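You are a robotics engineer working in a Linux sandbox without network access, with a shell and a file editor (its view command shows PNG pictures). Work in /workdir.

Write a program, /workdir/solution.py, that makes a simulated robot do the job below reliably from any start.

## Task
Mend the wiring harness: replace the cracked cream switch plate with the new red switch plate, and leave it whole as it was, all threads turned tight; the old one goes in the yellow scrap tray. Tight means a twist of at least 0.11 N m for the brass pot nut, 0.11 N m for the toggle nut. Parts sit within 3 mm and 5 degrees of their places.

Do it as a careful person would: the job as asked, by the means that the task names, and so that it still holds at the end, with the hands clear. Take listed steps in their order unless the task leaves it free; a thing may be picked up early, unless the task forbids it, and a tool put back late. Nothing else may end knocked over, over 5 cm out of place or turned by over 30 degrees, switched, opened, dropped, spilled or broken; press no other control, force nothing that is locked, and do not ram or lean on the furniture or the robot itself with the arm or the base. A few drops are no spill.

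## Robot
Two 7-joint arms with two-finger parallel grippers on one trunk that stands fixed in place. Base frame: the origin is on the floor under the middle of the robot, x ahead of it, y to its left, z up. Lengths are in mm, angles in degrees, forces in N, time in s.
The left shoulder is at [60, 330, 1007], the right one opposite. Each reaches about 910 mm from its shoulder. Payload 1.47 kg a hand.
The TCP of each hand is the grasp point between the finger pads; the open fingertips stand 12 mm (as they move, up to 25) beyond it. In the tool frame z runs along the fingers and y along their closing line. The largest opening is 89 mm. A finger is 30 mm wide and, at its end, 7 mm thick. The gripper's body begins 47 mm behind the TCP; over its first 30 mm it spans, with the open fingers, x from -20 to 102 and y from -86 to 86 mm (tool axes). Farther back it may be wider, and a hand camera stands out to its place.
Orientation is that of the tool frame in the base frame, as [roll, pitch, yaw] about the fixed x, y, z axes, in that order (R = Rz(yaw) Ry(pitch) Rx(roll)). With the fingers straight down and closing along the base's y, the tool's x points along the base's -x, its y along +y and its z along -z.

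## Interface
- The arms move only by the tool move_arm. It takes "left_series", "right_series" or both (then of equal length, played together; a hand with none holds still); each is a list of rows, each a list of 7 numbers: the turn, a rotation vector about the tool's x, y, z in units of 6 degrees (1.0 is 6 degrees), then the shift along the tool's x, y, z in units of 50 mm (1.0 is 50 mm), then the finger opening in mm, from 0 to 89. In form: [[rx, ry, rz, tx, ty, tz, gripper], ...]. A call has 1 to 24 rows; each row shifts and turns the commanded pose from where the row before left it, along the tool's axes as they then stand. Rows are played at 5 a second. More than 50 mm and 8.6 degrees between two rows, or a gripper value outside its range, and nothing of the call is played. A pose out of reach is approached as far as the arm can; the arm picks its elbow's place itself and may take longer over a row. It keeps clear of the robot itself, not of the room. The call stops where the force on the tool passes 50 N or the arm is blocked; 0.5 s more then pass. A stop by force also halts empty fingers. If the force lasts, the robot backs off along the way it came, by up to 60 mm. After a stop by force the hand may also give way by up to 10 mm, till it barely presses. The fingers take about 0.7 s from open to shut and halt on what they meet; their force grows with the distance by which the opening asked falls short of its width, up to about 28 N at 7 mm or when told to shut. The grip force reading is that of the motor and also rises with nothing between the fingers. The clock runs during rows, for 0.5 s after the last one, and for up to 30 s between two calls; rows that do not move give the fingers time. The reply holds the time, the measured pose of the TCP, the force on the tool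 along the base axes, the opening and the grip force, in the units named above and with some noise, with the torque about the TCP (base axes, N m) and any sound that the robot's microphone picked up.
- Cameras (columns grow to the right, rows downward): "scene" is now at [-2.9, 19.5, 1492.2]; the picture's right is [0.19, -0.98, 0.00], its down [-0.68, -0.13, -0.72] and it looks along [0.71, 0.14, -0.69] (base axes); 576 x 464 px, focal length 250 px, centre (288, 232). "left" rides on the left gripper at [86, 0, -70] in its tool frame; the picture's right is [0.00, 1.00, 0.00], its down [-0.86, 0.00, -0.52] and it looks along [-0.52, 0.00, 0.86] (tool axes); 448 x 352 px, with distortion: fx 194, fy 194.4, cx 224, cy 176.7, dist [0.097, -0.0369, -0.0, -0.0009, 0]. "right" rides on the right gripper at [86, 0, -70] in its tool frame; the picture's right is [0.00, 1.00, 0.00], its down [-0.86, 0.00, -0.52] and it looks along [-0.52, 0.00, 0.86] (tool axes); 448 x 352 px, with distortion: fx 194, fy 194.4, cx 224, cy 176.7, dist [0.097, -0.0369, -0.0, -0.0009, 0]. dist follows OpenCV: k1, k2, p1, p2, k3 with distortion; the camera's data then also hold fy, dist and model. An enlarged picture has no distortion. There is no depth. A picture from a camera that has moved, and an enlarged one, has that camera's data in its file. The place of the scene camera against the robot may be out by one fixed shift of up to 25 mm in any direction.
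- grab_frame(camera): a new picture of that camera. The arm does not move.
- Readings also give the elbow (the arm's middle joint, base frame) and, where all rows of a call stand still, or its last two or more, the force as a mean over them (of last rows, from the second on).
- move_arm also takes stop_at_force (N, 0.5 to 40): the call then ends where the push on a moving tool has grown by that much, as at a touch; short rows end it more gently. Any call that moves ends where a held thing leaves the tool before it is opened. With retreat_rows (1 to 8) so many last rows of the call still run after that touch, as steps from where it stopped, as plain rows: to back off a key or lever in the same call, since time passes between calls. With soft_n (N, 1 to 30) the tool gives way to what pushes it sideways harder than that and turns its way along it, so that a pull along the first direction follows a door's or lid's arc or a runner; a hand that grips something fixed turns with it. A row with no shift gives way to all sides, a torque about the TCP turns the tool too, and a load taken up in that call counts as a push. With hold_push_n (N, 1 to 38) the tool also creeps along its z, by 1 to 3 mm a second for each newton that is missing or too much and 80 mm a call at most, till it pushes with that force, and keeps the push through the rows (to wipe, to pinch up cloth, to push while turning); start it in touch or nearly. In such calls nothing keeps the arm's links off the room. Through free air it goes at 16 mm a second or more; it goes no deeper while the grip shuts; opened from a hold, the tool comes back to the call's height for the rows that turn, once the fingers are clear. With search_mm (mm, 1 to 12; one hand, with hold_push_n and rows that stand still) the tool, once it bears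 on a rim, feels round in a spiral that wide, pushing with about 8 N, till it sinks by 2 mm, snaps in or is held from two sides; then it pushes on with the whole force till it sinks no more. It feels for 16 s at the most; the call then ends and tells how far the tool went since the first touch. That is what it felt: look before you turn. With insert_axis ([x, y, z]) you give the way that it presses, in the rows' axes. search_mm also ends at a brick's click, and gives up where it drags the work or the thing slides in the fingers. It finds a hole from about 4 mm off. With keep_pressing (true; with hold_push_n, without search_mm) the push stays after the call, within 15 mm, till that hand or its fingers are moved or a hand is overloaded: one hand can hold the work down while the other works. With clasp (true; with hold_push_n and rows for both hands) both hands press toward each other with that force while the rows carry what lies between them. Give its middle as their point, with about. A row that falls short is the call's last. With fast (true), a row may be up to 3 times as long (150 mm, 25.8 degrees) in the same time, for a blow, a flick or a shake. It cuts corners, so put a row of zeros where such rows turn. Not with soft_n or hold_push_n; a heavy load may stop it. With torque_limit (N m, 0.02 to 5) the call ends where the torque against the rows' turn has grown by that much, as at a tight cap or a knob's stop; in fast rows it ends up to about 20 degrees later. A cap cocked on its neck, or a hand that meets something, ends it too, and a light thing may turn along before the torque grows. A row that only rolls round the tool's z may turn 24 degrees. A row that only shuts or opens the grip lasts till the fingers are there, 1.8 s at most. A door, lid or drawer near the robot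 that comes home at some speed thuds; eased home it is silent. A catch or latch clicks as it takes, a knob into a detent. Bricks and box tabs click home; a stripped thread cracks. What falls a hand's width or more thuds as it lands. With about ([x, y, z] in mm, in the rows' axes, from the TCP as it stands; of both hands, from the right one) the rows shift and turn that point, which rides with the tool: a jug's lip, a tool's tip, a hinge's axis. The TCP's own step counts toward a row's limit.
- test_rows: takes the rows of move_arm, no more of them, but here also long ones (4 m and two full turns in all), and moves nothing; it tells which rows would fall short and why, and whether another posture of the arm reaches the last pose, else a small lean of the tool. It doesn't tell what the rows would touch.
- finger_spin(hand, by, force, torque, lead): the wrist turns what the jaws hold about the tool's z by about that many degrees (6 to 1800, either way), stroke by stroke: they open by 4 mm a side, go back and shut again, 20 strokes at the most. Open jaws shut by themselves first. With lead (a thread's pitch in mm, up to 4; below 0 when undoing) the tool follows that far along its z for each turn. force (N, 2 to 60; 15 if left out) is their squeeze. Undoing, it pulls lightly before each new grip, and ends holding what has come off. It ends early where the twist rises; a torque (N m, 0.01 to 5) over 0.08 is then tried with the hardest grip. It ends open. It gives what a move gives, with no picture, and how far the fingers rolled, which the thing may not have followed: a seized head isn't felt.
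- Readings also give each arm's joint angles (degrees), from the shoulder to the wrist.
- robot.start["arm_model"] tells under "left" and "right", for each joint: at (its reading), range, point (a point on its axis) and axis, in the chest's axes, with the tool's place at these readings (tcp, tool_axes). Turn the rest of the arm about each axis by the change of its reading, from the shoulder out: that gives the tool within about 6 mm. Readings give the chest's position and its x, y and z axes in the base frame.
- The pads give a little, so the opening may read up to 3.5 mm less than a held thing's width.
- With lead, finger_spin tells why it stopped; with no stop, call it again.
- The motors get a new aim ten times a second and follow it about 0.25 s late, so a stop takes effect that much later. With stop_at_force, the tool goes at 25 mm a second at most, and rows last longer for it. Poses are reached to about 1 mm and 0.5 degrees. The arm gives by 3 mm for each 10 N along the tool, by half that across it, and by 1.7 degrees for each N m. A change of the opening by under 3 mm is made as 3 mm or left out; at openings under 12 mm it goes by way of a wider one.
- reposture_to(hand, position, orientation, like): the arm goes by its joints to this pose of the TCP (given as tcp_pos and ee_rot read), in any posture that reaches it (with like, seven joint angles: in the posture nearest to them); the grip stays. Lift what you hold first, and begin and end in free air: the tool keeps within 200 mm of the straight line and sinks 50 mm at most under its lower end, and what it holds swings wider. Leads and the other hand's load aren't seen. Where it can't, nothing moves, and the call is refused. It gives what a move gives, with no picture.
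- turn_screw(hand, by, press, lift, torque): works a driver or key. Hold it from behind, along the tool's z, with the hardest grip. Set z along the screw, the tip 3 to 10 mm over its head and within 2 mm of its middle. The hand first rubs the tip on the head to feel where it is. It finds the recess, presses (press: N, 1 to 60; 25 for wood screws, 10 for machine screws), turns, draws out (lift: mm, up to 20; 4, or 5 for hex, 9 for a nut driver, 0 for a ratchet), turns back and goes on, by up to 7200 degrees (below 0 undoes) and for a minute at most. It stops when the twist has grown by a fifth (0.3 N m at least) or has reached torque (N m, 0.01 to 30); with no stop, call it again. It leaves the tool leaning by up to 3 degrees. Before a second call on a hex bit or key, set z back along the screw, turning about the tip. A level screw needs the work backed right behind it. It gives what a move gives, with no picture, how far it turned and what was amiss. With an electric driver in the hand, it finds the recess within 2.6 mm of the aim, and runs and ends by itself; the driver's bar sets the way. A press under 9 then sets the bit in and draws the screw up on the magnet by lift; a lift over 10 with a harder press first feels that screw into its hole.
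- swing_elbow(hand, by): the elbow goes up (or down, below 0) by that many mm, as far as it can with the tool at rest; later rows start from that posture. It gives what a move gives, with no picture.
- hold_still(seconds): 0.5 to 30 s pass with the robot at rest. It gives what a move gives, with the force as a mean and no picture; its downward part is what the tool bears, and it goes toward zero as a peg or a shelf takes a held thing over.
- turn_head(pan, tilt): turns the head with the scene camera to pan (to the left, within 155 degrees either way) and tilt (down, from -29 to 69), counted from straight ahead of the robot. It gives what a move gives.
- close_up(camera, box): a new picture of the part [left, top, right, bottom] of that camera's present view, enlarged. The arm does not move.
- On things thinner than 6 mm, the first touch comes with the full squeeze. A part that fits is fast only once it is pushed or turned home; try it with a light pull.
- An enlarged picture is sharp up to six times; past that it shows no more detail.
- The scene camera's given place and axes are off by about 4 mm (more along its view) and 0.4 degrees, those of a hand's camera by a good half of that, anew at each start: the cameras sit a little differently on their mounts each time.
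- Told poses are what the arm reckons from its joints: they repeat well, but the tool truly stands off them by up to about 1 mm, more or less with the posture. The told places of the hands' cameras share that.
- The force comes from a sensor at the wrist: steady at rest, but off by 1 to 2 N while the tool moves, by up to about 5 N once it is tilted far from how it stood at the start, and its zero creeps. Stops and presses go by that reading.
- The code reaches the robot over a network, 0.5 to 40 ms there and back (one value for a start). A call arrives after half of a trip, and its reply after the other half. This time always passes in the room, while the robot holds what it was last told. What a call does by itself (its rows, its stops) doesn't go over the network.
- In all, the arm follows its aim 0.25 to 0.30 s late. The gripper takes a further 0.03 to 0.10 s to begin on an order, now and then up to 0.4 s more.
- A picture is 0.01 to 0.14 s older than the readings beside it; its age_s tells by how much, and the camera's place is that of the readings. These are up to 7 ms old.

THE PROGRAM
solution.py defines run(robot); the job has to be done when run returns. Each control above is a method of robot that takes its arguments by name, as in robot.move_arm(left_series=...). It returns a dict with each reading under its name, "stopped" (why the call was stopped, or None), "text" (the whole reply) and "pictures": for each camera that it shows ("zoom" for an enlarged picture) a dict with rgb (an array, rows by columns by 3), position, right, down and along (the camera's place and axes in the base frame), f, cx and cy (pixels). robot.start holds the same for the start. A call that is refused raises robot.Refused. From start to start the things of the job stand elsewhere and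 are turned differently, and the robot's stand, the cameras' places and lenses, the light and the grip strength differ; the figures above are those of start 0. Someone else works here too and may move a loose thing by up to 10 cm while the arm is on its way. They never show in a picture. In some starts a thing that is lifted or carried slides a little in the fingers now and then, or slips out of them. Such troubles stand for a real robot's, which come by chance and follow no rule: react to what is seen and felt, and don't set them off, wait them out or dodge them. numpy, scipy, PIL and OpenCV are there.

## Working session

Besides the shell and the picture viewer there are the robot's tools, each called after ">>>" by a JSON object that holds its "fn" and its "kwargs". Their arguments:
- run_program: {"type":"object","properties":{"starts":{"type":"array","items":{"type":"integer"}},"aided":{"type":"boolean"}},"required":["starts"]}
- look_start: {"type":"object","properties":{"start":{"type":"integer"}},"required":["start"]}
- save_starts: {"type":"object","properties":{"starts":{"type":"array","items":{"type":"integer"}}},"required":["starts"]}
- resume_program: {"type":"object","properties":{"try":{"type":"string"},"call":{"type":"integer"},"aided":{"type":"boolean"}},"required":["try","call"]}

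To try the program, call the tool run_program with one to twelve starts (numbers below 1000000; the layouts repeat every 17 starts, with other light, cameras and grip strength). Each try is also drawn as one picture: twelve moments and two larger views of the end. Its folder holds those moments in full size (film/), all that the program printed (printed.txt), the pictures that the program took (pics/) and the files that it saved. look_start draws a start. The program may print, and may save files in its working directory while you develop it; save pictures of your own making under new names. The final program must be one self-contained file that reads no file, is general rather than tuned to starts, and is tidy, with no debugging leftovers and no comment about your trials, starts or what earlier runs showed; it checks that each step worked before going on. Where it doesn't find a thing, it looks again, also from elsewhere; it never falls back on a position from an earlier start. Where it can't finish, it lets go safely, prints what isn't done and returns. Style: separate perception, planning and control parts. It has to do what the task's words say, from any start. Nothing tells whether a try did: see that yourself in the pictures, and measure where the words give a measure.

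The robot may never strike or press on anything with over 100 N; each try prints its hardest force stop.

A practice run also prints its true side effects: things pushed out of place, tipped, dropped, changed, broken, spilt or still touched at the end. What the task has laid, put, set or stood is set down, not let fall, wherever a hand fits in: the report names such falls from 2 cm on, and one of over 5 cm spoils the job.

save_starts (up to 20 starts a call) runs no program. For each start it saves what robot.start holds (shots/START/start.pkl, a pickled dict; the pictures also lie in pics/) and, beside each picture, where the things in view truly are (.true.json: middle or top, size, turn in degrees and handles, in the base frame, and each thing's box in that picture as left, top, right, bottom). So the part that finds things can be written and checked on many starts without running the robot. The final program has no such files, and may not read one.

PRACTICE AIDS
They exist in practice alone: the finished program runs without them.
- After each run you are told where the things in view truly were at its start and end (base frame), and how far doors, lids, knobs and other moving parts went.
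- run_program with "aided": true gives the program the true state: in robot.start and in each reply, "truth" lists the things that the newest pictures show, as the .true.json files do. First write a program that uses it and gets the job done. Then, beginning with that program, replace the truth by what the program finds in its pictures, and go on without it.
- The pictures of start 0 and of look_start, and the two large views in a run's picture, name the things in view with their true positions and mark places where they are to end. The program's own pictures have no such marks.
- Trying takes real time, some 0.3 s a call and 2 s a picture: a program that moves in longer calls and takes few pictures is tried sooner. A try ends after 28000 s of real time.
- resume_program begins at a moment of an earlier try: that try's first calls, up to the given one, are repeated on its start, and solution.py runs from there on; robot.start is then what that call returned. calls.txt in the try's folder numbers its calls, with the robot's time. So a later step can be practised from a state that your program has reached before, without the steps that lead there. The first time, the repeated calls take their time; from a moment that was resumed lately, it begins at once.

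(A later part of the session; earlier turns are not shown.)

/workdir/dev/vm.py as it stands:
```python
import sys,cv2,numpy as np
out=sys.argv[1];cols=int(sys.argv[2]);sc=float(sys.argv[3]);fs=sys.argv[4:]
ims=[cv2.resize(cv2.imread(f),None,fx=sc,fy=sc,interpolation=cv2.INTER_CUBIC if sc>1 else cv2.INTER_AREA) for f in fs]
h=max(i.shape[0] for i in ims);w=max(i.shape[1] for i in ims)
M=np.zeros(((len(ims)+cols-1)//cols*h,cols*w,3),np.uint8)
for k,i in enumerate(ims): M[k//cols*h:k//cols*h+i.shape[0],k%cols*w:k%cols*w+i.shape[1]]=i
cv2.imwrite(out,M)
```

```bash
cd /workdir && python3 dev/vm.py /tmp/m.png 2 1.5 runs/024_start19/v0334.jpg runs/024_start19/v0323.jpg runs/024_start17/v0343.jpg runs/024_start9/v0357.jpg; ls runs/024_start17/v03*.jpg runs/024_start9/v03*.jpg | tr '\n' ' '; for s in 17 6 12 4 20 9 19; do echo "=== $s"; cut -c1-175 runs/024_start$s/log.txt | sed -n '/^STEP [0-9]* lay the old/,/^STEP [0-9]* put back/p' | grep -A7 "SEE pick_plate" | grep -v -E "reposture|TRUTH"| sed 's/j7 [-0-9.]* //' | grep -E "SEE|force': 2|r1  |l1  |>>"; done
```

```text
runs/024_start17/v0300.jpg runs/024_start17/v0302.jpg runs/024_start17/v0305.jpg runs/024_start17/v0317.jpg runs/024_start17/v0327.jpg runs/024_start17/v0329.jpg runs/024_start17/v0332.jpg runs/024_start17/v0343.jpg runs/024_start17/v0353.jpg runs/024_start17/v0363.jpg runs/024_start17/v0374.jpg runs/024_start17/v0380.jpg runs/024_start17/v0392.jpg runs/024_start9/v0303.jpg runs/024_start9/v0307.jpg runs/024_start9/v0312.jpg runs/024_start9/v0323.jpg runs/024_start9/v0335.jpg runs/024_start9/v0337.jpg runs/024_start9/v0343.jpg runs/024_start9/v0356.jpg runs/024_start9/v0358.jpg runs/024_start9/v0360.jpg runs/024_start9/v0362.jpg runs/024_start9/v0364.jpg runs/024_start9/v0366.jpg runs/024_start9/v0368.jpg runs/024_start9/v0370.jpg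 runs/024_start9/v0372.jpg runs/024_start9/v0373.jpg runs/024_start9/v0375.jpg runs/024_start9/v0377.jpg runs/024_start9/v0388.jpg runs/024_start9/v0391.jpg === 17
  SEE pick_plate search [589.38  -9.41 944.26] yaw 89.9 [-0.25  0.04 -0.  ] q0.80
309 l9 {'stop_at_force': 2.0} t494 [589.2, -9.3, 961.8] [180.0, -0.5, -90.2] F [-0.3, 0.6, 0.5] Tz -0.01 op 48.3 0.0
310 l1  t495 [590.3, -9.2, 964.6] [-179.9, -0.2, -90.0] F [-1.8, 2.5, 4.4] Tz -0.03 op 38.1 28.3
  SEE pick_plate search [706.15   0.65 915.88] yaw 100.6 [0.49 0.22 0.  ] q0.93
336 l9 {'stop_at_force': 2.0} t538 [705.7, 2.5, 937.4] [179.8, -29.6, -79.1] F [-0.4, 1.0, 0.8] Tz 0.0 op 48.1 0.1
337 l1  t539 [705.7, 2.5, 937.4] [179.8, -29.6, -79.1] F [-0.6, 0.7, 0.5] Tz 0.02 op 38.1 27.5
=== 6
  SEE pick_plate search [639.65 -59.31 944.21] yaw 89.9 [ 0.04 -0.07 -0.  ] q0.85
319 l9 {'stop_at_force': 2.0} t510 [639.9, -57.1, 964.4] [179.9, -15.0, -90.3] F [-0.1, -0.1, -0.4] Tz -0.01 op 48.1 0.0
320 l1  t511 [639.4, -57.1, 964.1] [179.8, -15.0, -90.3] F [-0.5, 0.2, -0.6] Tz -0.02 op 38.1 28.2
  SEE pick_plate search [744.25 -71.34 914.72] yaw 97.4 [-0.05  0.37 -0.  ] q0.92
347 l9 {'stop_at_force': 2.0} t554 [743.6, -64.8, 935.2] [179.3, -44.8, -82.1] F [-0.3, 0.1, -0.5] Tz -0.01 op 48.1 0.1
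348 l1  t556 [743.8, -64.6, 935.7] [179.4, -44.9, -82.1] F [-0.1, -0.1, -0.6] Tz -0.03 op 38.1 27.8
=== 12
  SEE pick_plate search [540.21 -10.21 943.84] yaw 90.3 [-0.14  0.08 -0.  ] q0.81
312 l9 {'stop_at_force': 2.0} t494 [540.4, -10.4, 960.8] [179.8, 0.1, -89.7] F [0.5, 0.0, 0.4] Tz 0.0 op 48.5 0.1
313 l1  t495 [541.3, -10.1, 964.1] [-179.6, -0.1, -89.6] F [2.6, -0.3, 3.2] Tz -0.03 op 38.0 27.6
  SEE pick_plate search [651.3  -16.13 917.46] yaw 102.8 [-0.93 -0.26  0.  ] q0.92
338 l9 {'stop_at_force': 2.0} t531 [650.7, -13.7, 937.4] [-180.0, -16.0, -76.9] F [0.6, -0.1, 0.4] Tz -0.02 op 47.9 0.0
339 l1  t533 [650.6, -13.7, 937.6] [-180.0, -15.9, -76.9] F [0.5, -0.1, 0.5] Tz -0.02 op 38.0 27.7
=== 4
  SEE pick_plate search [490.13 -60.09 943.88] yaw 89.9 [ 0.02 -0.02 -0.  ] q0.85
301 r9 {'stop_at_force': 2.0} t476 [490.7, -57.7, 963.5] [179.7, -15.2, -89.8] F [0.5, 0.1, -0.3] Tz -0.01 op 48.5 0.0
302 r1  t477 [489.6, -57.9, 964.1] [-179.9, -15.2, -89.9] F [0.5, 0.1, -0.3] Tz -0.01 op 38.0 25.5
  SEE pick_plate search [589.66 -74.68 919.55] yaw 102.5 [1.83 0.47 0.  ] q0.78
327 r9 {'stop_at_force': 2.0} t518 [590.1, -75.0, 937.1] [179.8, 1.8, -77.4] F [0.4, 0.6, 0.1] Tz 0.01 op 48.5 0.0
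328 r1  t519 [590.1, -75.1, 937.1] [179.8, 1.8, -77.4] F [0.4, 0.5, 0.2] Tz 0.02 op 38.4 25.7
=== 20
  SEE pick_plate search [589.17  -9.98 944.53] yaw 90.2 [-0.19  0.07 -0.  ] q0.81
311 l9 {'stop_at_force': 2.0} t493 [589.1, -10.3, 961.0] [180.0, 0.1, -90.1] F [0.1, 0.4, -0.2] Tz 0.01 op 47.6 0.1
312 l1  t495 [590.2, -9.9, 964.7] [-179.7, -0.2, -89.8] F [1.5, 0.4, 3.2] Tz 0.04 op 38.0 27.8
  SEE pick_plate search [707.76  16.94 916.16] yaw 86.3 [0.48 0.04 0.  ] q0.93
337 l9 {'stop_at_force': 2.0} t535 [708.1, 23.3, 936.9] [180.0, -44.4, -93.8] F [-0.4, 0.7, 0.2] Tz 0.05 op 47.6 0.0
338 l1  t537 [708.1, 23.3, 936.9] [180.0, -44.3, -93.8] F [-0.5, 0.6, 0.3] Tz 0.06 op 38.0 27.8
=== 9
  SEE pick_plate search [639.34  -9.35 943.81] yaw 90.0 [0.09 0.02 0.  ] q0.83
316 l9 {'stop_at_force': 2.0} t515 [639.6, -7.3, 962.9] [179.9, -14.8, -90.1] F [0.2, 0.1, -0.2] Tz 0.02 op 47.6 0.1
317 l1  t517 [639.8, -7.2, 963.3] [-180.0, -14.8, -90.1] F [0.7, 0.1, 0.1] Tz 0.03 op 38.0 26.7
  SEE pick_plate search [726.72  -7.87 913.86] yaw 86.4 [1.62 1.   0.01] q0.96
347 r9 {'stop_at_force': 2.0} t567 [727.1, -14.6, 934.9] [-178.2, -46.5, 85.2] F [-0.1, -0.4, 0.5] Tz -0.03 op 48.4 0.2
     >> stopped in row 9 (right hand): touch
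348 r1  t568 [727.0, -14.6, 935.8] [-178.2, -46.5, 85.1] F [-0.4, -0.4, -0.3] Tz -0.03 op 48.0 0.0
349 r1  t569 [727.0, -14.5, 936.2] [-178.2, -46.5, 85.1] F [-0.5, -0.5, -0.1] Tz -0.05 op 38.0 26.7
=== 19
  SEE pick_plate search [ 539.43 -111.14  944.6 ] yaw 90.1 [-0.03  0.   -0.  ] q0.83
300 r9 {'stop_at_force': 2.0} t488 [539.4, -109.1, 964.5] [180.0, -15.0, -89.8] F [0.2, 0.1, 0.3] Tz -0.01 op 47.9 0.1
301 r1  t489 [539.3, -109.1, 964.3] [180.0, -15.0, -89.8] F [0.3, 0.1, 0.4] Tz -0.01 op 38.1 28.3
  SEE pick_plate search [ 648.09 -106.96  917.21] yaw 83.1 [-0.3   0.05 -0.  ] q0.92
327 r9 {'stop_at_force': 2.0} t532 [648.1, -106.9, 934.7] [179.8, -0.4, -96.6] F [0.1, 0.4, 0.4] Tz 0.0 op 48.4 0.0
328 r1  t533 [648.1, -106.9, 934.5] [179.8, -0.4, -97.1] F [0.2, 0.3, 0.5] Tz 0.0 op 38.1 28.8[ WARN:0@0.041] global loadsave.cpp:275 findDecoder imread_('runs/024_start9/v0357.jpg'): can't open/read file: check file path/integrity
Traceback (most recent call last):
  File "/workdir/dev/vm.py", line 3, in <module>
    ims=[cv2.resize(cv2.imread(f),None,fx=sc,fy=sc,interpolation=cv2.INTER_CUBIC if sc>1 else cv2.INTER_AREA) for f in fs]
         ~~~~~~~~~~^^^^^^^^^^^^^^^^^^^^^^^^^^^^^^^^^^^^^^^^^^^^^^^^^^^^^^^^^^^^^^^^^^^^^^^^^^^^^^^^^^^^^^^^^^
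cv2.error: OpenCV(4.12.0) /io/opencv/modules/imgproc/src/resize.cpp:4208: error: (-215:Assertion failed) !ssize.empty() in function 'resize'
```

View /tmp/m.png

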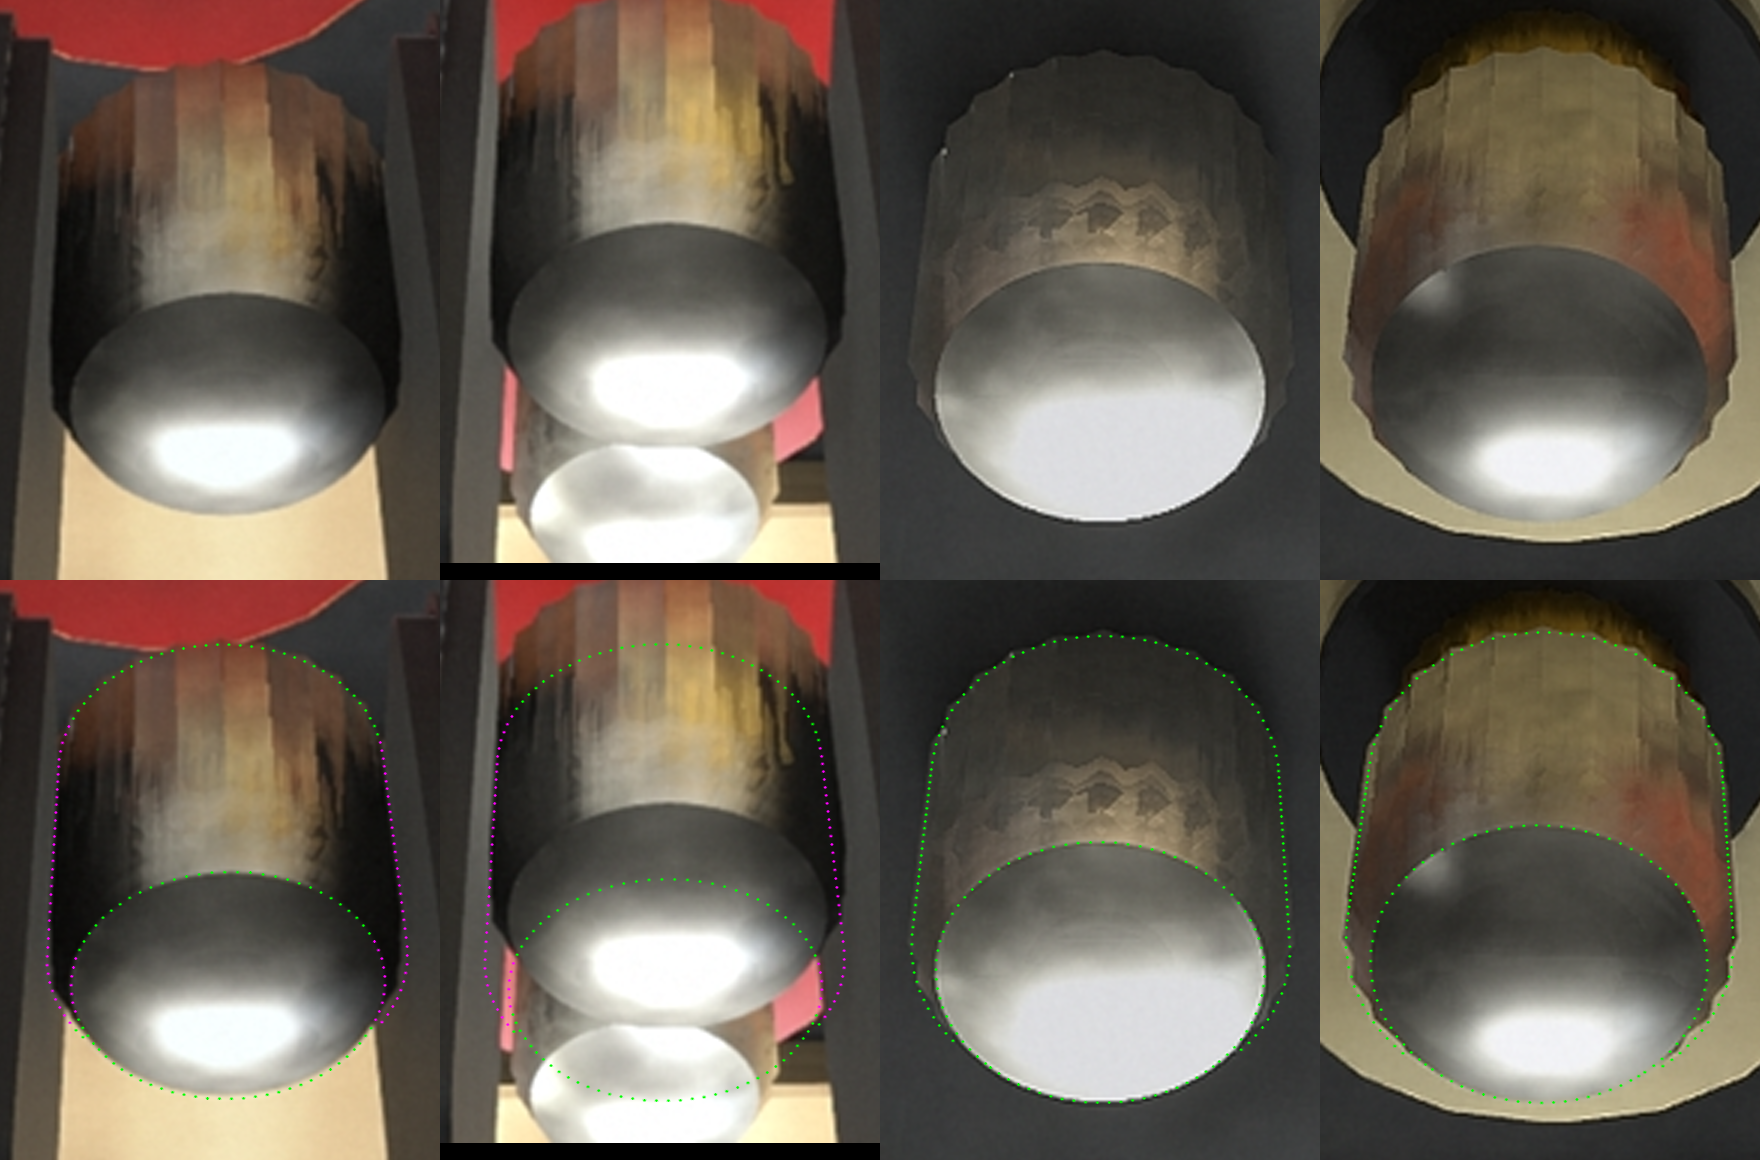

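```bash
cd /workdir && python3 dev/vm.py /tmp/m.png 2 1.5 runs/024_start19/v0334.jpg runs/024_start19/v0323.jpg runs/024_start17/v0343.jpg runs/024_start9/v0360.jpg
```

```text
(no output)
```

View /tmp/m.png

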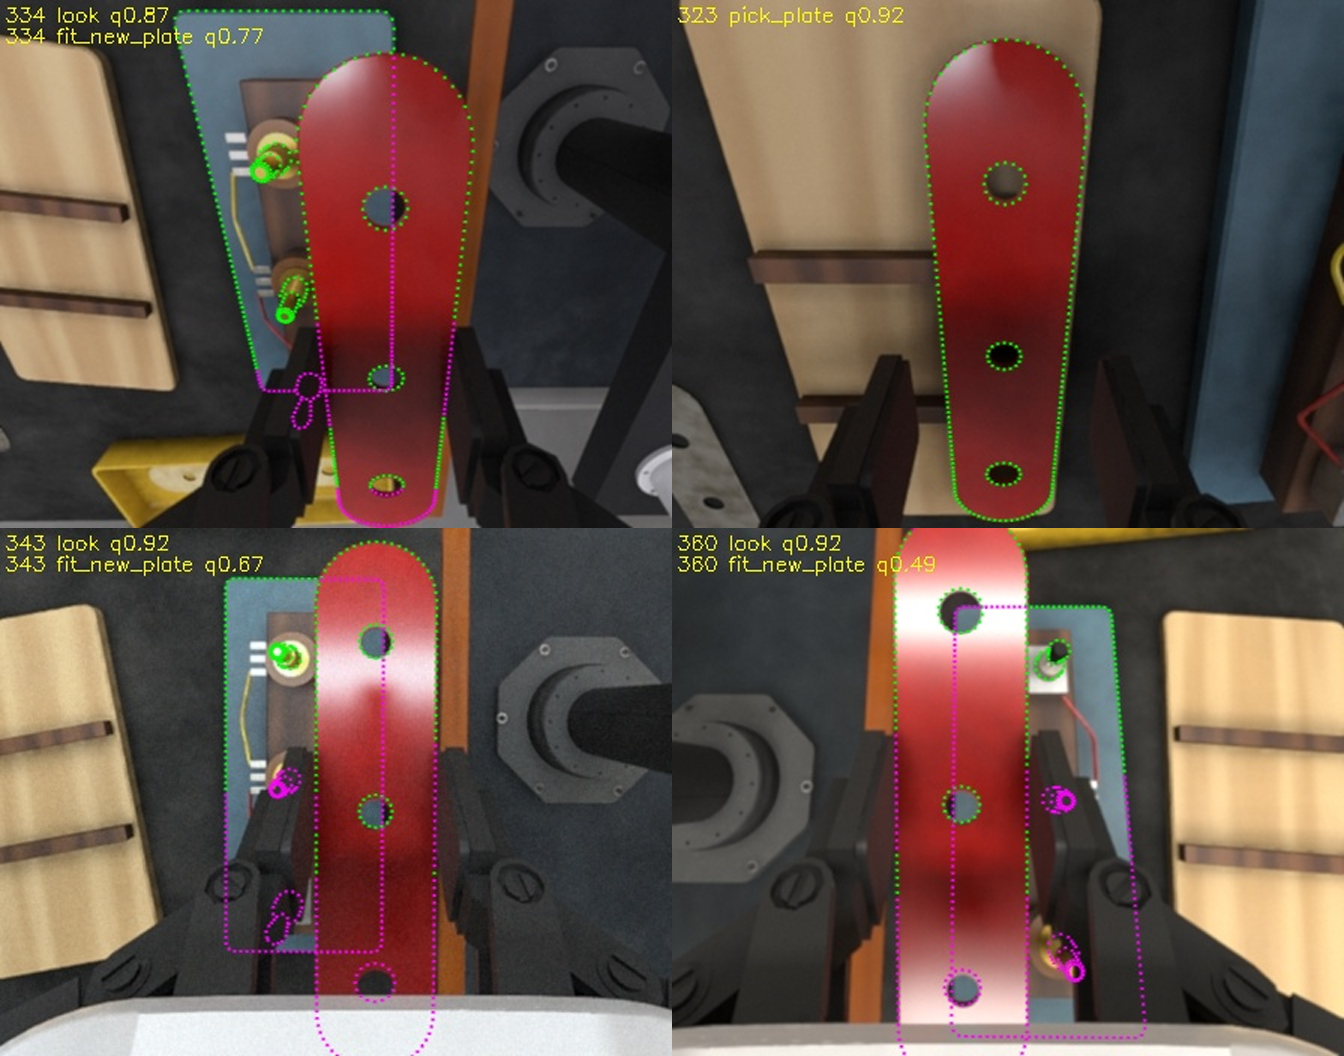

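```bash
cd /workdir && f(){ cut -c1-190 runs/024_start$1/log.txt | awk -v a=$2 -v b=$3 '/^[0-9]+ /{n=$1} n>=a&&n<=b' | sed 's/ {.stop_at_force.: / sf/' ; }; f 9 528 545; echo ......; f 9 608 640
```

```text
528 r11 sf3.0} t818 [699.6, -367.8, 928.2] [-179.8, -0.2, 90.2] j7 -89.2 F [0.3, -0.2, -0.1] Tz 0.0 op 25.2 0.1
529 r7 sf2.0} t820 [699.6, -367.8, 925.2] [-179.8, -0.2, 90.2] j7 -89.2 F [0.1, -0.5, 0.7] Tz -0.01 op 25.2 0.0
     >> stopped in row 5 (right hand): touch
530 r1  t820 [699.7, -368.0, 925.8] [-179.8, -0.2, 90.2] j7 -89.2 F [0.2, -0.2, -0.2] Tz -0.01 op 25.2 0.0
531 r1  t821 [699.7, -368.0, 925.8] [-179.8, -0.2, 90.2] j7 -89.2 F [0.1, -0.1, 0.0] Tz 0.0 op 15.6 26.3
     TRUTH potnut[700,-368,903]/-67/2
532 r6 sf8.0} t823 [699.3, -367.8, 937.9] [-179.9, -0.2, 90.2] j7 -89.3 F [0.0, -0.5, -0.2] Tz -0.01 op 15.6 26.8
     TRUTH potnut[700,-368,915]/-67/2
533 r4 sf8.0} t824 [698.9, -367.9, 956.1] [-179.8, -0.2, 90.2] j7 -89.5 F [-0.2, -0.2, -0.4] Tz -0.01 op 15.6 26.5
     TRUTH potnut[699,-368,933]/-67/2
534 r3  t826 [699.7, -368.2, 986.6] [-179.9, -0.2, 90.2] j7 -89.7 F [0.0, 0.0, -0.4] Tz 0.0 op 15.6 27.0
     TRUTH potnut[700,-368,964]/-67/1
535 r2  t827 [699.3, -368.2, 1006.4] [-179.8, -0.2, 90.2] j7 -89.9 F [0.1, 0.0, -0.5] Tz 0.0 op 15.6 27.0
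     TRUTH potnut[699,-368,984]/-67/2
536 r10  t829 [640.1, -20.5, 1007.0] [-179.8, -0.1, 90.2] j7 -57.3 F [0.1, 0.1, 0.2] Tz 0.0 op 15.6 27.3
     TRUTH potnut[640,-20,984]/-67/2
537 pic right
     TRUTH potnut[640,-64,951]/-89/0
  SEE look held_pose [-2.1   0.   28.83] yaw -180.0 [ 1.42  7.9  -0.11] q0.74
  SEE sight_post search [640.   -10.51 943.94] yaw 90.1 [ 0.  0. -0.] q0.87
538 r3  t831 [639.1, -11.6, 1006.6] [-179.2, 5.0, 90.4] j7 -58.4 F [0.1, -0.2, -0.5] Tz 0.0 op 15.6 27.5
     >> right hand out of reach, approached as far as the arm can: row 2 (row 2: the arm is stretched; short by 7.0 mm and 3.0 degrees)
     TRUTH potnut[639,-13,984]/-67/6
539 r2  t832 [639.1, -11.6, 1006.5] [-179.2, 5.0, 90.4] j7 -58.4 F [0.1, -0.4, -0.4] Tz 0.0 op 15.6 27.4
     >> right hand out of reach, approached as far as the arm can: row 1 (row 1: the arm is stretched; short by 8.0 mm and 3.0 degrees)
540 r2  t833 [639.1, -11.6, 1006.5] [-179.2, 5.0, 90.4] j7 -58.4 F [-0.2, -0.4, -0.4] Tz 0.0 op 15.6 27.0
     >> right hand out of reach, approached as far as the arm can: row 1 (row 1: the arm is stretched; short by 7.0 mm and 3.0 degrees)
PRINT 540 put back a brass pot nut: the right arm does not reach [ 641.   -4. 1007.]
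541 r2  t835 [640.5, -20.3, 1006.5] [-180.0, 0.0, 89.7] j7 -56.4 F [0.1, -0.4, -0.1] Tz 0.0 op 15.6 26.4
     TRUTH potnut[640,-20,984]/-68/1
542 pic right
  SEE look held_pose [-1.63 -0.   27.31] yaw -179.8 [ 1.38  1.21 -0.19] q0.84
  SEE sight_post search [639.28 -10.55 943.94] yaw 90.1 [ 0.  0. -0.] q0.84
543 r2  t836 [639.3, -7.8, 1005.7] [-178.6, 1.1, 90.2] j7 -56.8 F [0.1, -0.4, -0.1] Tz -0.01 op 15.6 26.5
     TRUTH potnut[639,-8,983]/-67/3
544 r reposture_to  t837 [639.5, -8.1, 1006.9] [-178.6, 1.1, 90.2] j7 -56.8 F [0.4, -0.4, -0.6] Tz -0.01 op 15.6 27.1
     TRUTH potnut[639,-8,984]/-67/3
545 r9 sf3.0} t839 [640.6, -8.2, 982.6] [-178.6, 1.1, 90.2] j7 -56.0 F [0.5, -0.4, -0.5] Tz 0.0 op 15.6 27.5
     TRUTH potnut[640,-8,960]/-67/3
......
608 r2  t933 [639.6, -10.0, 974.7] [179.8, 0.0, 156.7] j7 -119.8 F [0.0, -0.5, -0.2] Tz 0.0 op 25.2 0.1
PRINT 608 brass pot nut: tight with 0.21 N m
609 r3  t934 [639.2, -10.6, 1004.4] [179.8, 0.0, 156.4] j7 -120.3 F [0.1, -0.6, -0.1] Tz 0.0 op 25.2 0.0
610 r2  t935 [638.8, -11.0, 1006.1] [179.9, 0.0, 156.4] j7 -120.4 F [0.4, -0.3, 0.1] Tz 0.0 op 25.2 0.0
STEP 610 put back a toggle nut
611 r4  t936 [593.9, -35.8, 1100.2] [179.8, 0.0, 156.4] j7 -120.7 F [0.4, -0.1, 0.1] Tz -0.01 op 25.2 0.1
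612 r13  t939 [281.1, -341.1, 1198.0] [-179.9, -0.3, 90.2] j7 -99.5 F [0.4, -0.1, 0.3] Tz 0.0 op 25.2 0.0
613 r reposture_to  t940 [280.4, -339.9, 1199.4] [-179.8, -0.2, 90.3] j7 -98.4 F [0.2, -0.4, -0.6] Tz 0.0 op 25.2 0.1
614 l12  t943 [579.4, 99.8, 1006.0] [180.0, 0.3, -90.0] j7 -65.2 F [0.3, -0.5, 0.0] Tz -0.01 op 30.4 0.0
615 pic left
  SEE sight_part search [579.11  99.03 900.04] yaw 0.0 [0. 0. 0.] q0.94
616 l2  t944 [579.3, 100.1, 1005.9] [-179.9, 0.3, -90.0] j7 -65.3 F [0.2, -0.3, -0.2] Tz 0.0 op 30.4 0.1
617 l reposture_to  t945 [579.2, 99.1, 1007.4] [-179.9, 0.3, -90.0] j7 -65.1 F [0.2, -0.2, -0.1] Tz 0.0 op 30.4 0.0
618 l24 sf3.0} t950 [578.9, 99.1, 937.1] [180.0, -0.2, -89.9] j7 -65.2 F [0.3, -0.2, -0.1] Tz 0.0 op 30.4 0.0
619 l3 sf3.0} t952 [579.3, 98.9, 934.7] [180.0, -0.2, -90.0] j7 -65.2 F [-0.1, -0.3, 0.4] Tz 0.0 op 30.4 0.1
     >> stopped in row 3 (left hand): touch
PRINT 619 put back a toggle nut: the fingers do not get down round the toggle nut
620 l1  t952 [579.3, 98.9, 934.7] [180.0, -0.2, -90.0] j7 -65.2 F [0.1, -0.4, -0.2] Tz 0.01 op 38.4 0.1
621 l3  t954 [578.9, 99.0, 964.7] [180.0, -0.2, -90.0] j7 -65.3 F [0.3, -0.4, 0.0] Tz 0.0 op 38.4 0.1
622 l3  t955 [578.6, 99.1, 1007.2] [180.0, -0.2, -90.0] j7 -65.3 F [0.1, -0.4, -0.2] Tz 0.0 op 38.4 0.1
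623 l13  t958 [579.2, 99.0, 1006.5] [179.9, -0.1, 0.1] j7 22.9 F [0.1, -0.4, -0.2] Tz 0.0 op 30.4 0.0
624 pic left
  SEE sight_part search [579.33  99.19 900.14] yaw 0.0 [0. 0. 0.] q0.94
625 l2  t959 [579.2, 99.0, 1006.6] [179.9, -0.1, 0.0] j7 22.8 F [0.2, -0.4, -0.1] Tz 0.0 op 30.4 0.0
626 l reposture_to  t960 [579.2, 99.0, 1006.6] [179.9, -0.1, 0.0] j7 22.8 F [0.1, -0.4, -0.3] Tz 0.0 op 30.4 0.1
627 l24 sf3.0} t965 [579.2, 98.6, 940.3] [180.0, -0.1, 0.0] j7 22.8 F [0.0, -0.8, 0.7] Tz 0.01 op 30.0 0.1
     >> stopped in row 24 (left hand): touch
PRINT 627 put back a toggle nut: the fingers do not get down round the toggle nut
628 l1  t966 [579.1, 99.3, 940.6] [179.9, -0.1, 0.0] j7 22.7 F [-0.4, -1.6, 0.5] Tz 0.02 op 38.0 0.2
     TRUTH scrtra[683,177,912]/-85/0 swipla[683,178,905]/5/0
629 l3  t967 [579.1, 99.4, 970.9] [179.9, -0.1, 0.0] j7 22.8 F [0.4, -0.4, -0.3] Tz 0.0 op 38.0 0.0
630 l2  t968 [579.2, 99.5, 1007.1] [179.9, -0.2, 0.0] j7 22.9 F [0.1, -0.3, -0.3] Tz 0.0 op 38.4 0.1
631 l9  t970 [578.9, 99.2, 1006.8] [-180.0, -0.1, -60.0] j7 -35.6 F [0.1, -0.3, -0.3] Tz 0.01 op 30.0 0.0
632 pic left
  SEE sight_part search [579.19  98.93 900.12] yaw 0.0 [0. 0. 0.] q0.95
633 l2  t972 [578.9, 99.1, 1006.8] [-180.0, -0.1, -60.0] j7 -35.5 F [0.2, -0.4, -0.2] Tz 0.0 op 30.0 0.0
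634 l reposture_to  t972 [578.9, 99.1, 1006.8] [-180.0, -0.1, -60.0] j7 -35.5 F [0.1, -0.3, -0.2] Tz 0.01 op 30.0 0.0
635 l24 sf3.0} t978 [579.5, 99.1, 937.1] [-180.0, -0.1, -60.0] j7 -35.4 F [0.4, -0.5, 0.0] Tz 0.01 op 30.0 0.0
636 l3 sf3.0} t979 [578.9, 99.0, 928.4] [-180.0, -0.1, -60.0] j7 -35.3 F [-0.1, -0.3, -0.2] Tz 0.01 op 30.0 0.0
637 l7 sf2.0} t980 [579.5, 99.0, 924.8] [-180.0, -0.1, -60.0] j7 -35.3 F [0.1, -0.7, 0.4] Tz 0.0 op 30.0 0.1
     >> stopped in row 6 (left hand): touch
638 l1  t981 [579.3, 98.8, 925.7] [-180.0, -0.1, -60.0] j7 -35.3 F [0.0, -0.4, -0.2] Tz 0.0 op 30.4 0.0
639 l1  t982 [579.3, 98.8, 925.7] [-180.0, -0.1, -60.0] j7 -35.3 F [0.1, -0.5, -0.1] Tz 0.0 op 20.0 26.9
     TRUTH tognut[579,98,903]/-156/0
640 l6 sf8.0} t984 [578.9, 99.1, 937.9] [-180.0, -0.1, -60.0] j7 -35.3 F [0.0, -0.1, -0.3] Tz 0.0 op 20.0 27.1
     TRUTH tognut[579,99,915]/-156/0
```

```bash
cd /workdir && f(){ cut -c1-190 runs/024_start$1/log.txt | awk -v a=$2 -v b=$3 '/^[0-9]+ /{n=$1} n>=a&&n<=b' | sed 's/ {.stop_at_force.: / sf/' ; }; f 9 730 790 | grep -v reposture
```

```text
730 pic right
  SEE look held_pose [-0.04 -0.32 25.93] yaw 180.0 [0.2  0.62 0.  ] q0.80
  SEE sight_post search [639.2  -10.46 943.94] yaw 90.1 [ 0.  0. -0.] q0.80
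731 r2  t1121 [639.1, -64.6, 1006.4] [-179.9, 0.6, 90.0] j7 -60.5 F [0.3, -0.5, -0.3] Tz 0.0 op 18.8 27.2
     TRUTH domkno[639,-65,990]/-90/1
733 r5 sf3.0} t1123 [639.3, -64.4, 994.8] [-179.9, 0.6, 90.0] j7 -60.4 F [0.4, -0.2, -0.2] Tz 0.0 op 18.8 26.3
     TRUTH domkno[639,-64,978]/-90/1
734 r16 sf2.0} t1125 [639.2, -64.0, 988.3] [-179.9, 0.6, 90.0] j7 -60.3 F [0.5, 0.1, -0.5] Tz 0.0 op 18.8 26.8
     >> stopped in row 8 (right hand): touch
     TRUTH domkno[639,-64,972]/-90/1
735 r3 {'hold_push_n': 4.0, 'search_mm': 3.0} t1130 [639.3, -64.5, 982.1] [179.6, 0.2, 90.0] j7 -60.3 F [1.0, 0.4, 0.1] Tz 0.0 op 18.8 26.9
     >> the right tool went since the first touch: [-0.2, -0.1, 0.1]
     >> stopped in row 3 (right hand): it sank and bears again, or is held from two sides
     TRUTH domkno[639,-64,965]/-90/1
     TRUTH domkno[640,-64,966]/-90/1
737 r1  t1132 [639.3, -65.2, 982.8] [-179.9, 0.7, 90.0] j7 -60.3 F [0.6, -0.5, -0.1] Tz 0.0 op 28.1 0.0
     TRUTH domkno[640,-64,965]/-90/0
738 r3  t1133 [639.2, -64.8, 1006.8] [-179.9, 0.7, 90.0] j7 -60.5 F [0.3, -0.3, 0.1] Tz 0.0 op 28.1 0.0
739 r2  t1134 [639.2, -64.8, 1007.0] [-179.9, 0.7, 90.0] j7 -60.5 F [0.1, -0.4, 0.2] Tz 0.0 op 28.1 0.0
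740 r2  t1135 [639.2, -65.0, 1010.2] [-179.9, 0.2, 90.0] j7 -60.7 F [0.0, -0.6, 0.0] Tz -0.01 op 28.1 0.0
742 r1  t1137 [639.2, -65.0, 1010.1] [-179.9, 0.2, 90.0] j7 -60.7 F [0.0, -0.7, 0.0] Tz 0.0 op 0.0 21.4
743 r1 sf3.0} t1138 [639.2, -64.8, 1007.7] [-179.9, 0.2, 90.0] j7 -60.7 F [0.4, -0.6, 0.4] Tz 0.0 op 0.0 21.2
744 r14 sf2.0} t1141 [638.9, -64.6, 998.4] [-179.9, 0.2, 90.0] j7 -60.6 F [0.3, -1.1, 0.6] Tz 0.0 op 0.0 21.4
     >> stopped in row 13 (right hand): touch
745 r19 sf19.0} t1145 [639.0, -64.4, 998.0] [179.5, -0.1, 90.0] j7 -60.6 F [-3.5, -2.3, 15.8] Tz 0.01 op 0.0 21.2
     TRUTH domkno[640,-64,965]/-90/1
     TRUTH domkno[639,-64,965]/-90/0
747 r23 sf24.0} t1151 [639.0, -64.4, 998.1] [179.5, -0.1, 90.0] j7 -60.6 F [-2.6, -1.1, 14.7] Tz 0.0 op 0.0 21.2
     TRUTH domkno[640,-64,965]/-90/1
     TRUTH domkno[640,-64,965]/-91/0
749 r23 sf30.0} t1157 [639.0, -64.3, 998.0] [179.6, 0.0, 90.0] j7 -60.5 F [-3.6, -2.7, 14.6] Tz 0.0 op 0.0 21.0
     TRUTH domkno[640,-64,965]/-91/1
     TRUTH domkno[640,-64,965]/-91/0
751 r1  t1158 [638.8, -64.4, 1005.1] [-179.9, 0.2, 90.0] j7 -60.6 F [0.4, -0.8, 0.0] Tz 0.0 op 0.0 21.1
752 r1  t1159 [638.8, -64.4, 1005.1] [-179.9, 0.2, 90.0] j7 -60.6 F [0.5, -0.9, -0.1] Tz 0.0 op 28.8 0.0
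753 r2  t1160 [638.9, -64.4, 1005.1] [-179.9, 0.2, 90.0] j7 -60.6 F [0.4, -0.9, 0.0] Tz -0.01 op 28.8 0.0
755 r6 sf4.0} t1163 [638.6, -64.6, 982.1] [-179.9, 0.2, 90.0] j7 -60.4 F [0.2, -0.9, 0.2] Tz 0.0 op 28.8 0.1
756 r1  t1164 [639.0, -64.6, 982.3] [-179.9, 0.2, 90.0] j7 -60.4 F [1.4, -0.5, 0.0] Tz 0.0 op 18.8 27.1
     TRUTH domkno[639,-64,965]/-91/0 potnut[639,-64,951]/-89/0
757 r4 sf3.0} t1165 [639.0, -64.2, 984.8] [-179.9, 0.2, 90.0] j7 -60.5 F [0.0, -0.9, 0.1] Tz 0.0 op 18.8 26.8
     TRUTH domkno[639,-64,968]/-91/0
758 r1  t1166 [639.0, -64.3, 982.3] [-179.9, 0.2, 90.0] j7 -60.4 F [0.0, -0.5, 0.0] Tz 0.0 op 18.8 26.9
     TRUTH domkno[639,-64,965]/-91/0
PRINT 758 put back a knob: the knob does not snap home
759 r1  t1167 [639.0, -64.3, 982.2] [-179.9, 0.2, 90.0] j7 -60.4 F [-0.1, -0.6, 0.5] Tz 0.01 op 27.2 0.0
760 r3  t1168 [638.8, -64.6, 1007.2] [-179.9, 0.2, 90.0] j7 -60.7 F [0.4, -0.5, -0.2] Tz 0.0 op 27.2 0.2
761 r2  t1169 [638.8, -64.8, 1007.1] [-179.9, 0.2, 90.0] j7 -60.7 F [0.4, -0.3, -0.2] Tz 0.0 op 27.2 0.1
762 r2  t1170 [638.8, -74.7, 1007.4] [-179.9, 0.2, 90.0] j7 -61.5 F [0.2, -0.8, 0.1] Tz 0.0 op 30.0 0.0
763 pic right
  SEE sight_post search [639.07 -10.51 943.94] yaw 90.1 [ 0.  0. -0.] q0.70
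764 r2  t1171 [639.0, -64.5, 1010.2] [-179.9, 0.2, 90.0] j7 -60.7 F [-0.1, -0.6, -0.2] Tz 0.0 op 30.0 0.0
766 r1  t1172 [639.0, -64.7, 1010.2] [-179.9, 0.2, 90.0] j7 -60.7 F [0.0, -0.5, -0.1] Tz 0.01 op 0.0 20.9
767 r1 sf3.0} t1173 [639.2, -64.7, 1007.0] [-179.9, 0.2, 90.0] j7 -60.7 F [0.3, -0.4, 0.4] Tz 0.0 op 0.0 21.1
768 r14 sf2.0} t1176 [638.7, -64.3, 998.5] [-179.9, 0.2, 90.0] j7 -60.5 F [0.4, -0.5, 0.4] Tz 0.0 op 0.0 20.8
     >> stopped in row 12 (right hand): touch
769 r19 sf19.0} t1180 [639.0, -64.1, 998.1] [179.4, -0.1, 90.0] j7 -60.5 F [-3.8, -2.7, 16.0] Tz 0.0 op 0.0 21.1
     TRUTH domkno[640,-64,965]/-92/2
     >> heard: snap
     TRUTH domkno[639,-64,964]/-92/0
771 r1  t1182 [639.0, -64.6, 1007.3] [180.0, 0.1, 90.1] j7 -60.7 F [0.5, -1.0, 0.2] Tz 0.0 op 0.0 21.4
772 r2  t1183 [639.1, -64.7, 1007.1] [180.0, 0.1, 90.1] j7 -60.7 F [0.1, -0.9, 0.1] Tz 0.0 op 0.0 20.8
STEP 772 put back a knob
773 r8  t1186 [694.4, -319.1, 1006.9] [180.0, 0.1, 90.1] j7 -85.6 F [0.5, -0.6, 0.2] Tz 0.0 op 28.8 0.1
774 r10 sf5.0} t1188 [694.7, -319.0, 960.3] [180.0, 0.1, 90.0] j7 -85.3 F [0.4, -0.4, 0.0] Tz 0.01 op 28.8 0.2
775 pic right
  SEE sight_part search [ 694.08 -319.99  900.05] yaw 0.0 [0. 0. 0.] q0.94
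776 r2  t1189 [694.6, -318.8, 960.5] [180.0, 0.1, 90.1] j7 -85.3 F [0.3, -0.4, -0.1] Tz 0.01 op 28.8 0.2
778 r11 sf3.0} t1193 [694.3, -319.6, 928.4] [-179.9, 0.1, 90.0] j7 -85.1 F [0.4, -1.3, 0.3] Tz 0.01 op 28.8 0.0
779 r7 sf2.0} t1194 [694.6, -319.5, 924.6] [180.0, 0.1, 90.1] j7 -85.1 F [0.5, -0.9, 0.3] Tz 0.01 op 28.8 0.1
     >> stopped in row 6 (right hand): touch
780 r1  t1195 [694.5, -319.2, 925.7] [180.0, 0.1, 90.1] j7 -85.1 F [0.3, -0.9, 0.3] Tz 0.01 op 28.8 0.1
781 r1  t1196 [694.7, -319.2, 926.0] [180.0, 0.1, 90.1] j7 -85.1 F [0.7, -0.7, 0.6] Tz 0.0 op 18.8 26.7
     TRUTH domkno[695,-320,909]/-90/0
782 r6 sf8.0} t1198 [694.6, -319.5, 937.8] [180.0, 0.1, 90.1] j7 -85.2 F [0.4, -0.4, -0.3] Tz 0.0 op 18.8 26.4
     TRUTH domkno[695,-320,921]/-90/0
783 r4 sf8.0} t1200 [694.0, -319.7, 955.3] [180.0, 0.1, 90.1] j7 -85.3 F [0.3, -0.4, -0.4] Tz 0.0 op 18.8 26.5
     TRUTH domkno[694,-320,938]/-90/0
784 r3  t1201 [693.9, -319.9, 985.8] [180.0, 0.0, 90.1] j7 -85.6 F [0.3, -0.2, -0.7] Tz -0.01 op 18.8 26.6
     TRUTH domkno[694,-320,969]/-90/0
785 r2  t1202 [693.9, -320.1, 1007.4] [180.0, 0.1, 90.1] j7 -85.7 F [0.3, -0.6, -0.1] Tz 0.01 op 18.8 26.7
     TRUTH domkno[694,-321,990]/-90/0
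786 r9  t1204 [638.6, -20.1, 1006.8] [-179.9, 0.1, 90.1] j7 -57.4 F [0.7, -0.4, -0.6] Tz 0.01 op 18.8 26.7
     TRUTH domkno[639,-21,990]/-90/0
787 pic right
     TRUTH potnut[639,-10,951]/-86/0
  SEE look held_pose [-0.73 -0.33 26.13] yaw -180.0 [-0.21  0.62  0.  ] q0.71
  SEE sight_post search [639.08 -10.51 943.94] yaw 90.1 [ 0.  0. -0.] q0.80
788 r2  t1206 [638.9, -9.4, 1007.2] [180.0, 0.6, 90.0] j7 -56.7 F [0.6, -0.5, -0.3] Tz 0.0 op 18.8 26.8
     TRUTH domkno[639,-10,990]/-90/1
790 r5 sf3.0} t1208 [639.5, -9.9, 994.4] [180.0, 0.6, 90.0] j7 -56.5 F [0.5, -0.3, -0.2] Tz 0.01 op 18.8 27.3
     TRUTH domkno[639,-10,978]/-90/0
```

```bash
cd /workdir && for s in 6 12 4 20 17 9; do echo == $s; grep -A3 -E "stop_at_force': (19|24|30)" runs/024_start$s/log.txt | grep -E "stop_at_force': (19|24|30)|>>" | cut -c1-150 | sed 's/ {.stop_at_force.: / sf/'; done; f(){ cut -c1-190 runs/024_start$1/log.txt | awk -v a=$2 -v b=$3 '/^[0-9]+ /{n=$1} n>=a&&n<=b' | sed 's/ {.stop_at_force.: / sf/' ; }; f 17 606 630
```

```text
== 6
699 r19 sf19.0} t1083 [636.2, -114.8, 997.6] [179.4, 0.0, 89.8] j7 -64.0 F [-2.5, -1.7, 15.3] Tz 0.0 op 0.0 22.1
     >> heard: snap
732 r19 sf19.0} t1128 [636.6, -61.0, 998.3] [179.5, -0.2, 89.9] j7 -59.5 F [-4.4, -2.4, 15.7] Tz 0.0 op 0.0 22.1
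     >> heard: snap
== 12
683 r19 sf19.0} t1043 [542.1, -66.8, 997.7] [179.9, 0.0, 90.2] j7 -56.8 F [-0.5, -0.2, 0.8] Tz 0.0 op 0.0 21.9
     >> heard: snap
     >> stopped in row 19 (right hand): touch
716 r19 sf19.0} t1090 [542.1, -13.0, 997.7] [-179.9, 0.1, 90.3] j7 -50.9 F [-0.3, -0.8, 1.3] Tz -0.01 op 0.0 22.4
     >> heard: snap
     >> stopped in row 19 (right hand): touch
== 4
678 r19 sf19.0} t1051 [490.2, -114.7, 997.4] [179.7, -0.2, 89.9] j7 -63.1 F [-0.2, 0.3, 0.4] Tz -0.01 op 0.0 19.5
     >> heard: snap
     >> stopped in row 19 (right hand): touch
711 r19 sf19.0} t1099 [490.4, -60.8, 998.4] [179.7, -0.2, 90.0] j7 -56.0 F [0.3, 0.1, -0.4] Tz 0.0 op 0.0 20.2
     >> heard: snap
     >> stopped in row 19 (right hand): touch
== 20
688 r19 sf19.0} t1051 [589.9, -65.0, 997.6] [180.0, 0.0, 90.1] j7 -58.0 F [1.2, 0.3, 0.0] Tz 0.01 op 0.0 22.0
     >> heard: snap
     >> stopped in row 19 (right hand): touch
721 r19 sf19.0} t1096 [590.4, -10.6, 997.7] [179.7, -0.3, 90.1] j7 -53.0 F [0.6, 0.0, 0.6] Tz 0.02 op 0.0 22.2
     >> heard: snap
     >> stopped in row 19 (right hand): touch
== 17
744 r19 sf19.0} t1126 [589.2, -65.5, 997.3] [179.3, -0.2, 89.6] j7 -57.7 F [-3.7, -1.5, 16.7] Tz 0.02 op 0.0 21.7
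     >> heard: snap
777 r19 sf19.0} t1171 [589.5, -12.2, 997.5] [179.7, -0.3, 89.8] j7 -53.0 F [-5.1, -2.6, 16.9] Tz 0.02 op 0.0 21.9
     >> heard: snap
== 9
745 r19 sf19.0} t1145 [639.0, -64.4, 998.0] [179.5, -0.1, 90.0] j7 -60.6 F [-3.5, -2.3, 15.8] Tz 0.01 op 0.0 21.2
747 r23 sf24.0} t1151 [639.0, -64.4, 998.1] [179.5, -0.1, 90.0] j7 -60.6 F [-2.6, -1.1, 14.7] Tz 0.0 op 0.0 21.2
749 r23 sf30.0} t1157 [639.0, -64.3, 998.0] [179.6, 0.0, 90.0] j7 -60.5 F [-3.6, -2.7, 14.6] Tz 0.0 op 0.0 21.0
769 r19 sf19.0} t1180 [639.0, -64.1, 998.1] [179.4, -0.1, 90.0] j7 -60.5 F [-3.8, -2.7, 16.0] Tz 0.0 op 0.0 21.1
     >> heard: snap
802 r19 sf19.0} t1229 [639.1, -10.2, 998.0] [179.5, -0.2, 90.0] j7 -56.6 F [-2.8, -0.7, 15.4] Tz 0.0 op 0.0 21.1
804 r23 sf24.0} t1234 [639.7, -10.3, 998.2] [179.3, -0.4, 90.0] j7 -56.6 F [-2.3, -0.9, 16.1] Tz 0.01 op 0.0 20.8
806 r23 sf30.0} t1240 [639.3, -10.2, 997.8] [179.3, -0.4, 90.0] j7 -56.6 F [-2.5, -1.3, 15.8] Tz 0.01 op 0.0 20.9
826 r19 sf19.0} t1264 [639.3, -10.5, 998.1] [179.4, -0.3, 90.0] j7 -56.6 F [-3.5, -3.1, 16.2] Tz 0.01 op 0.0 21.3
828 r23 sf24.0} t1270 [639.3, -10.2, 998.0] [179.4, -0.3, 90.0] j7 -56.6 F [-3.2, -2.6, 15.9] Tz 0.01 op 0.0 21.1
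830 r23 sf30.0} t1276 [639.5, -10.8, 998.1] [179.4, -0.4, 90.0] j7 -56.6 F [-3.4, -2.3, 15.9] Tz 0.01 op 0.0 20.3
850 r19 sf19.0} t1299 [639.6, -11.8, 998.0] [179.4, -0.4, 90.0] j7 -56.7 F [-3.1, -3.2, 15.9] Tz 0.02 op 0.0 20.5
852 r23 sf24.0} t1305 [639.8, -11.9, 998.0] [179.4, -0.4, 90.0] j7 -56.7 F [-3.2, -2.9, 15.9] Tz 0.02 op 0.0 21.0
854 r23 sf30.0} t1311 [640.0, -11.6, 997.7] [179.4, -0.4, 90.0] j7 -56.7 F [-3.8, -3.1, 15.8] Tz 0.02 op 0.0 20.7
874 r20 sf19.0} t1335 [639.7, -10.3, 998.1] [179.3, -0.4, 90.0] j7 -56.6 F [-3.5, -2.8, 17.2] Tz 0.02 op 0.0 21.0
     >> heard: snap
606 r1  t925 [589.4, -11.3, 974.5] [-180.0, 0.2, 70.6] j7 -34.6 F [-1.0, 0.2, 0.5] Tz 0.03 op 15.7 28.0
607 r1  t925 [589.4, -11.3, 974.5] [-179.9, -0.1, 66.8] j7 -31.2 F [-0.3, -0.3, 0.6] Tz 0.18 op 15.9 28.0
608 r1  t926 [589.5, -11.2, 974.5] [-179.9, -0.1, 63.1] j7 -27.6 F [0.4, -0.2, 0.4] Tz 0.22 op 16.5 27.5
     TRUTH potnut[589,-11,951]/-89/0
609 r1  t927 [589.5, -11.2, 974.5] [-179.9, -0.1, 62.5] j7 -27.1 F [0.0, 0.0, 0.5] Tz -0.01 op 25.1 0.1
610 r4  t928 [589.0, -11.0, 974.5] [179.9, 0.0, 152.9] j7 -112.8 F [-0.2, 0.0, 0.4] Tz 0.0 op 25.1 0.2
611 r2  t929 [589.1, -11.1, 974.6] [-180.0, 0.0, 152.6] j7 -112.6 F [-0.2, 0.1, 0.3] Tz 0.0 op 25.1 0.0
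612 r reposture_to  t930 [589.8, -11.3, 974.6] [-180.0, 0.0, 152.1] j7 -112.1 F [-0.2, 0.2, 0.4] Tz 0.0 op 25.1 0.1
PRINT 612 brass pot nut: tight with 0.20 N m
613 r3  t931 [589.0, -11.2, 1004.6] [179.9, 0.0, 152.1] j7 -112.6 F [-0.2, 0.2, 0.3] Tz 0.0 op 25.1 0.1
614 r2  t932 [590.1, -11.6, 1007.1] [-180.0, 0.0, 152.1] j7 -112.6 F [-0.1, 0.3, 0.5] Tz 0.0 op 25.1 0.1
STEP 614 put back a toggle nut
615 r11  t935 [649.2, -372.9, 1007.2] [-180.0, -0.1, 89.9] j7 -90.9 F [-0.5, 0.0, 0.7] Tz 0.0 op 30.0 0.0
616 r10 sf5.0} t938 [649.7, -372.1, 960.0] [-180.0, -0.1, 90.0] j7 -90.7 F [0.0, 0.1, 0.6] Tz 0.0 op 30.0 0.0
617 pic right
  SEE sight_part search [ 649.58 -372.26  900.11] yaw 0.0 [0. 0. 0.] q0.94
618 r2  t939 [649.6, -372.0, 959.8] [-180.0, -0.1, 90.0] j7 -90.7 F [-0.1, 0.0, 0.7] Tz 0.0 op 30.0 0.0
619 r reposture_to  t939 [649.6, -372.0, 959.8] [-180.0, -0.1, 90.0] j7 -90.7 F [-0.2, 0.0, 0.5] Tz 0.0 op 30.0 0.1
620 r11 sf3.0} t942 [649.5, -371.7, 928.0] [-179.9, -0.1, 90.0] j7 -90.4 F [-0.2, 0.0, 0.2] Tz 0.0 op 30.0 0.1
     TRUTH tognut[720,-440,903]/-70/0
621 r7 sf2.0} t944 [649.7, -372.4, 925.0] [-179.9, -0.1, 89.9] j7 -90.4 F [-0.3, 0.0, 0.6] Tz 0.0 op 30.0 0.0
     >> stopped in row 5 (right hand): touch
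622 r1  t944 [649.9, -372.3, 926.0] [-179.9, -0.1, 90.0] j7 -90.5 F [-0.6, 0.2, 0.5] Tz 0.0 op 30.0 0.2
623 r1  t946 [649.9, -372.3, 926.0] [-179.9, -0.1, 90.0] j7 -90.5 F [-0.6, 0.1, 0.5] Tz -0.01 op 0.0 21.2
PRINT 623 put back a toggle nut: the fingers closed to 0.0 mm where 20 mm were expected
624 r1  t947 [649.9, -372.3, 926.0] [-179.9, -0.1, 90.0] j7 -90.5 F [-0.5, 0.2, 0.6] Tz 0.0 op 8.1 0.0
625 r3  t948 [649.4, -372.5, 956.6] [-180.0, -0.1, 90.0] j7 -90.7 F [-0.4, 0.0, 0.8] Tz 0.0 op 8.1 0.2
626 r3  t949 [649.2, -372.4, 1007.3] [-180.0, -0.1, 90.0] j7 -91.0 F [-0.5, -0.1, 0.5] Tz 0.0 op 8.1 0.1
627 r1  t950 [649.2, -372.4, 1007.3] [-180.0, -0.1, 90.0] j7 -91.0 F [-0.3, 0.0, 0.5] Tz -0.01 op 30.0 0.1
628 r10 sf5.0} t953 [649.1, -372.0, 959.6] [-180.0, -0.1, 90.0] j7 -90.7 F [-0.4, 0.3, 0.7] Tz 0.0 op 30.0 0.1
629 pic right
  SEE sight_part search [ 638.58 -366.26  900.11] yaw 0.0 [0. 0. 0.] q0.05
630 r3  t954 [649.3, -372.2, 990.0] [-180.0, -0.1, 90.0] j7 -90.9 F [-0.5, -0.2, 0.2] Tz -0.01 op 30.0 0.1
```

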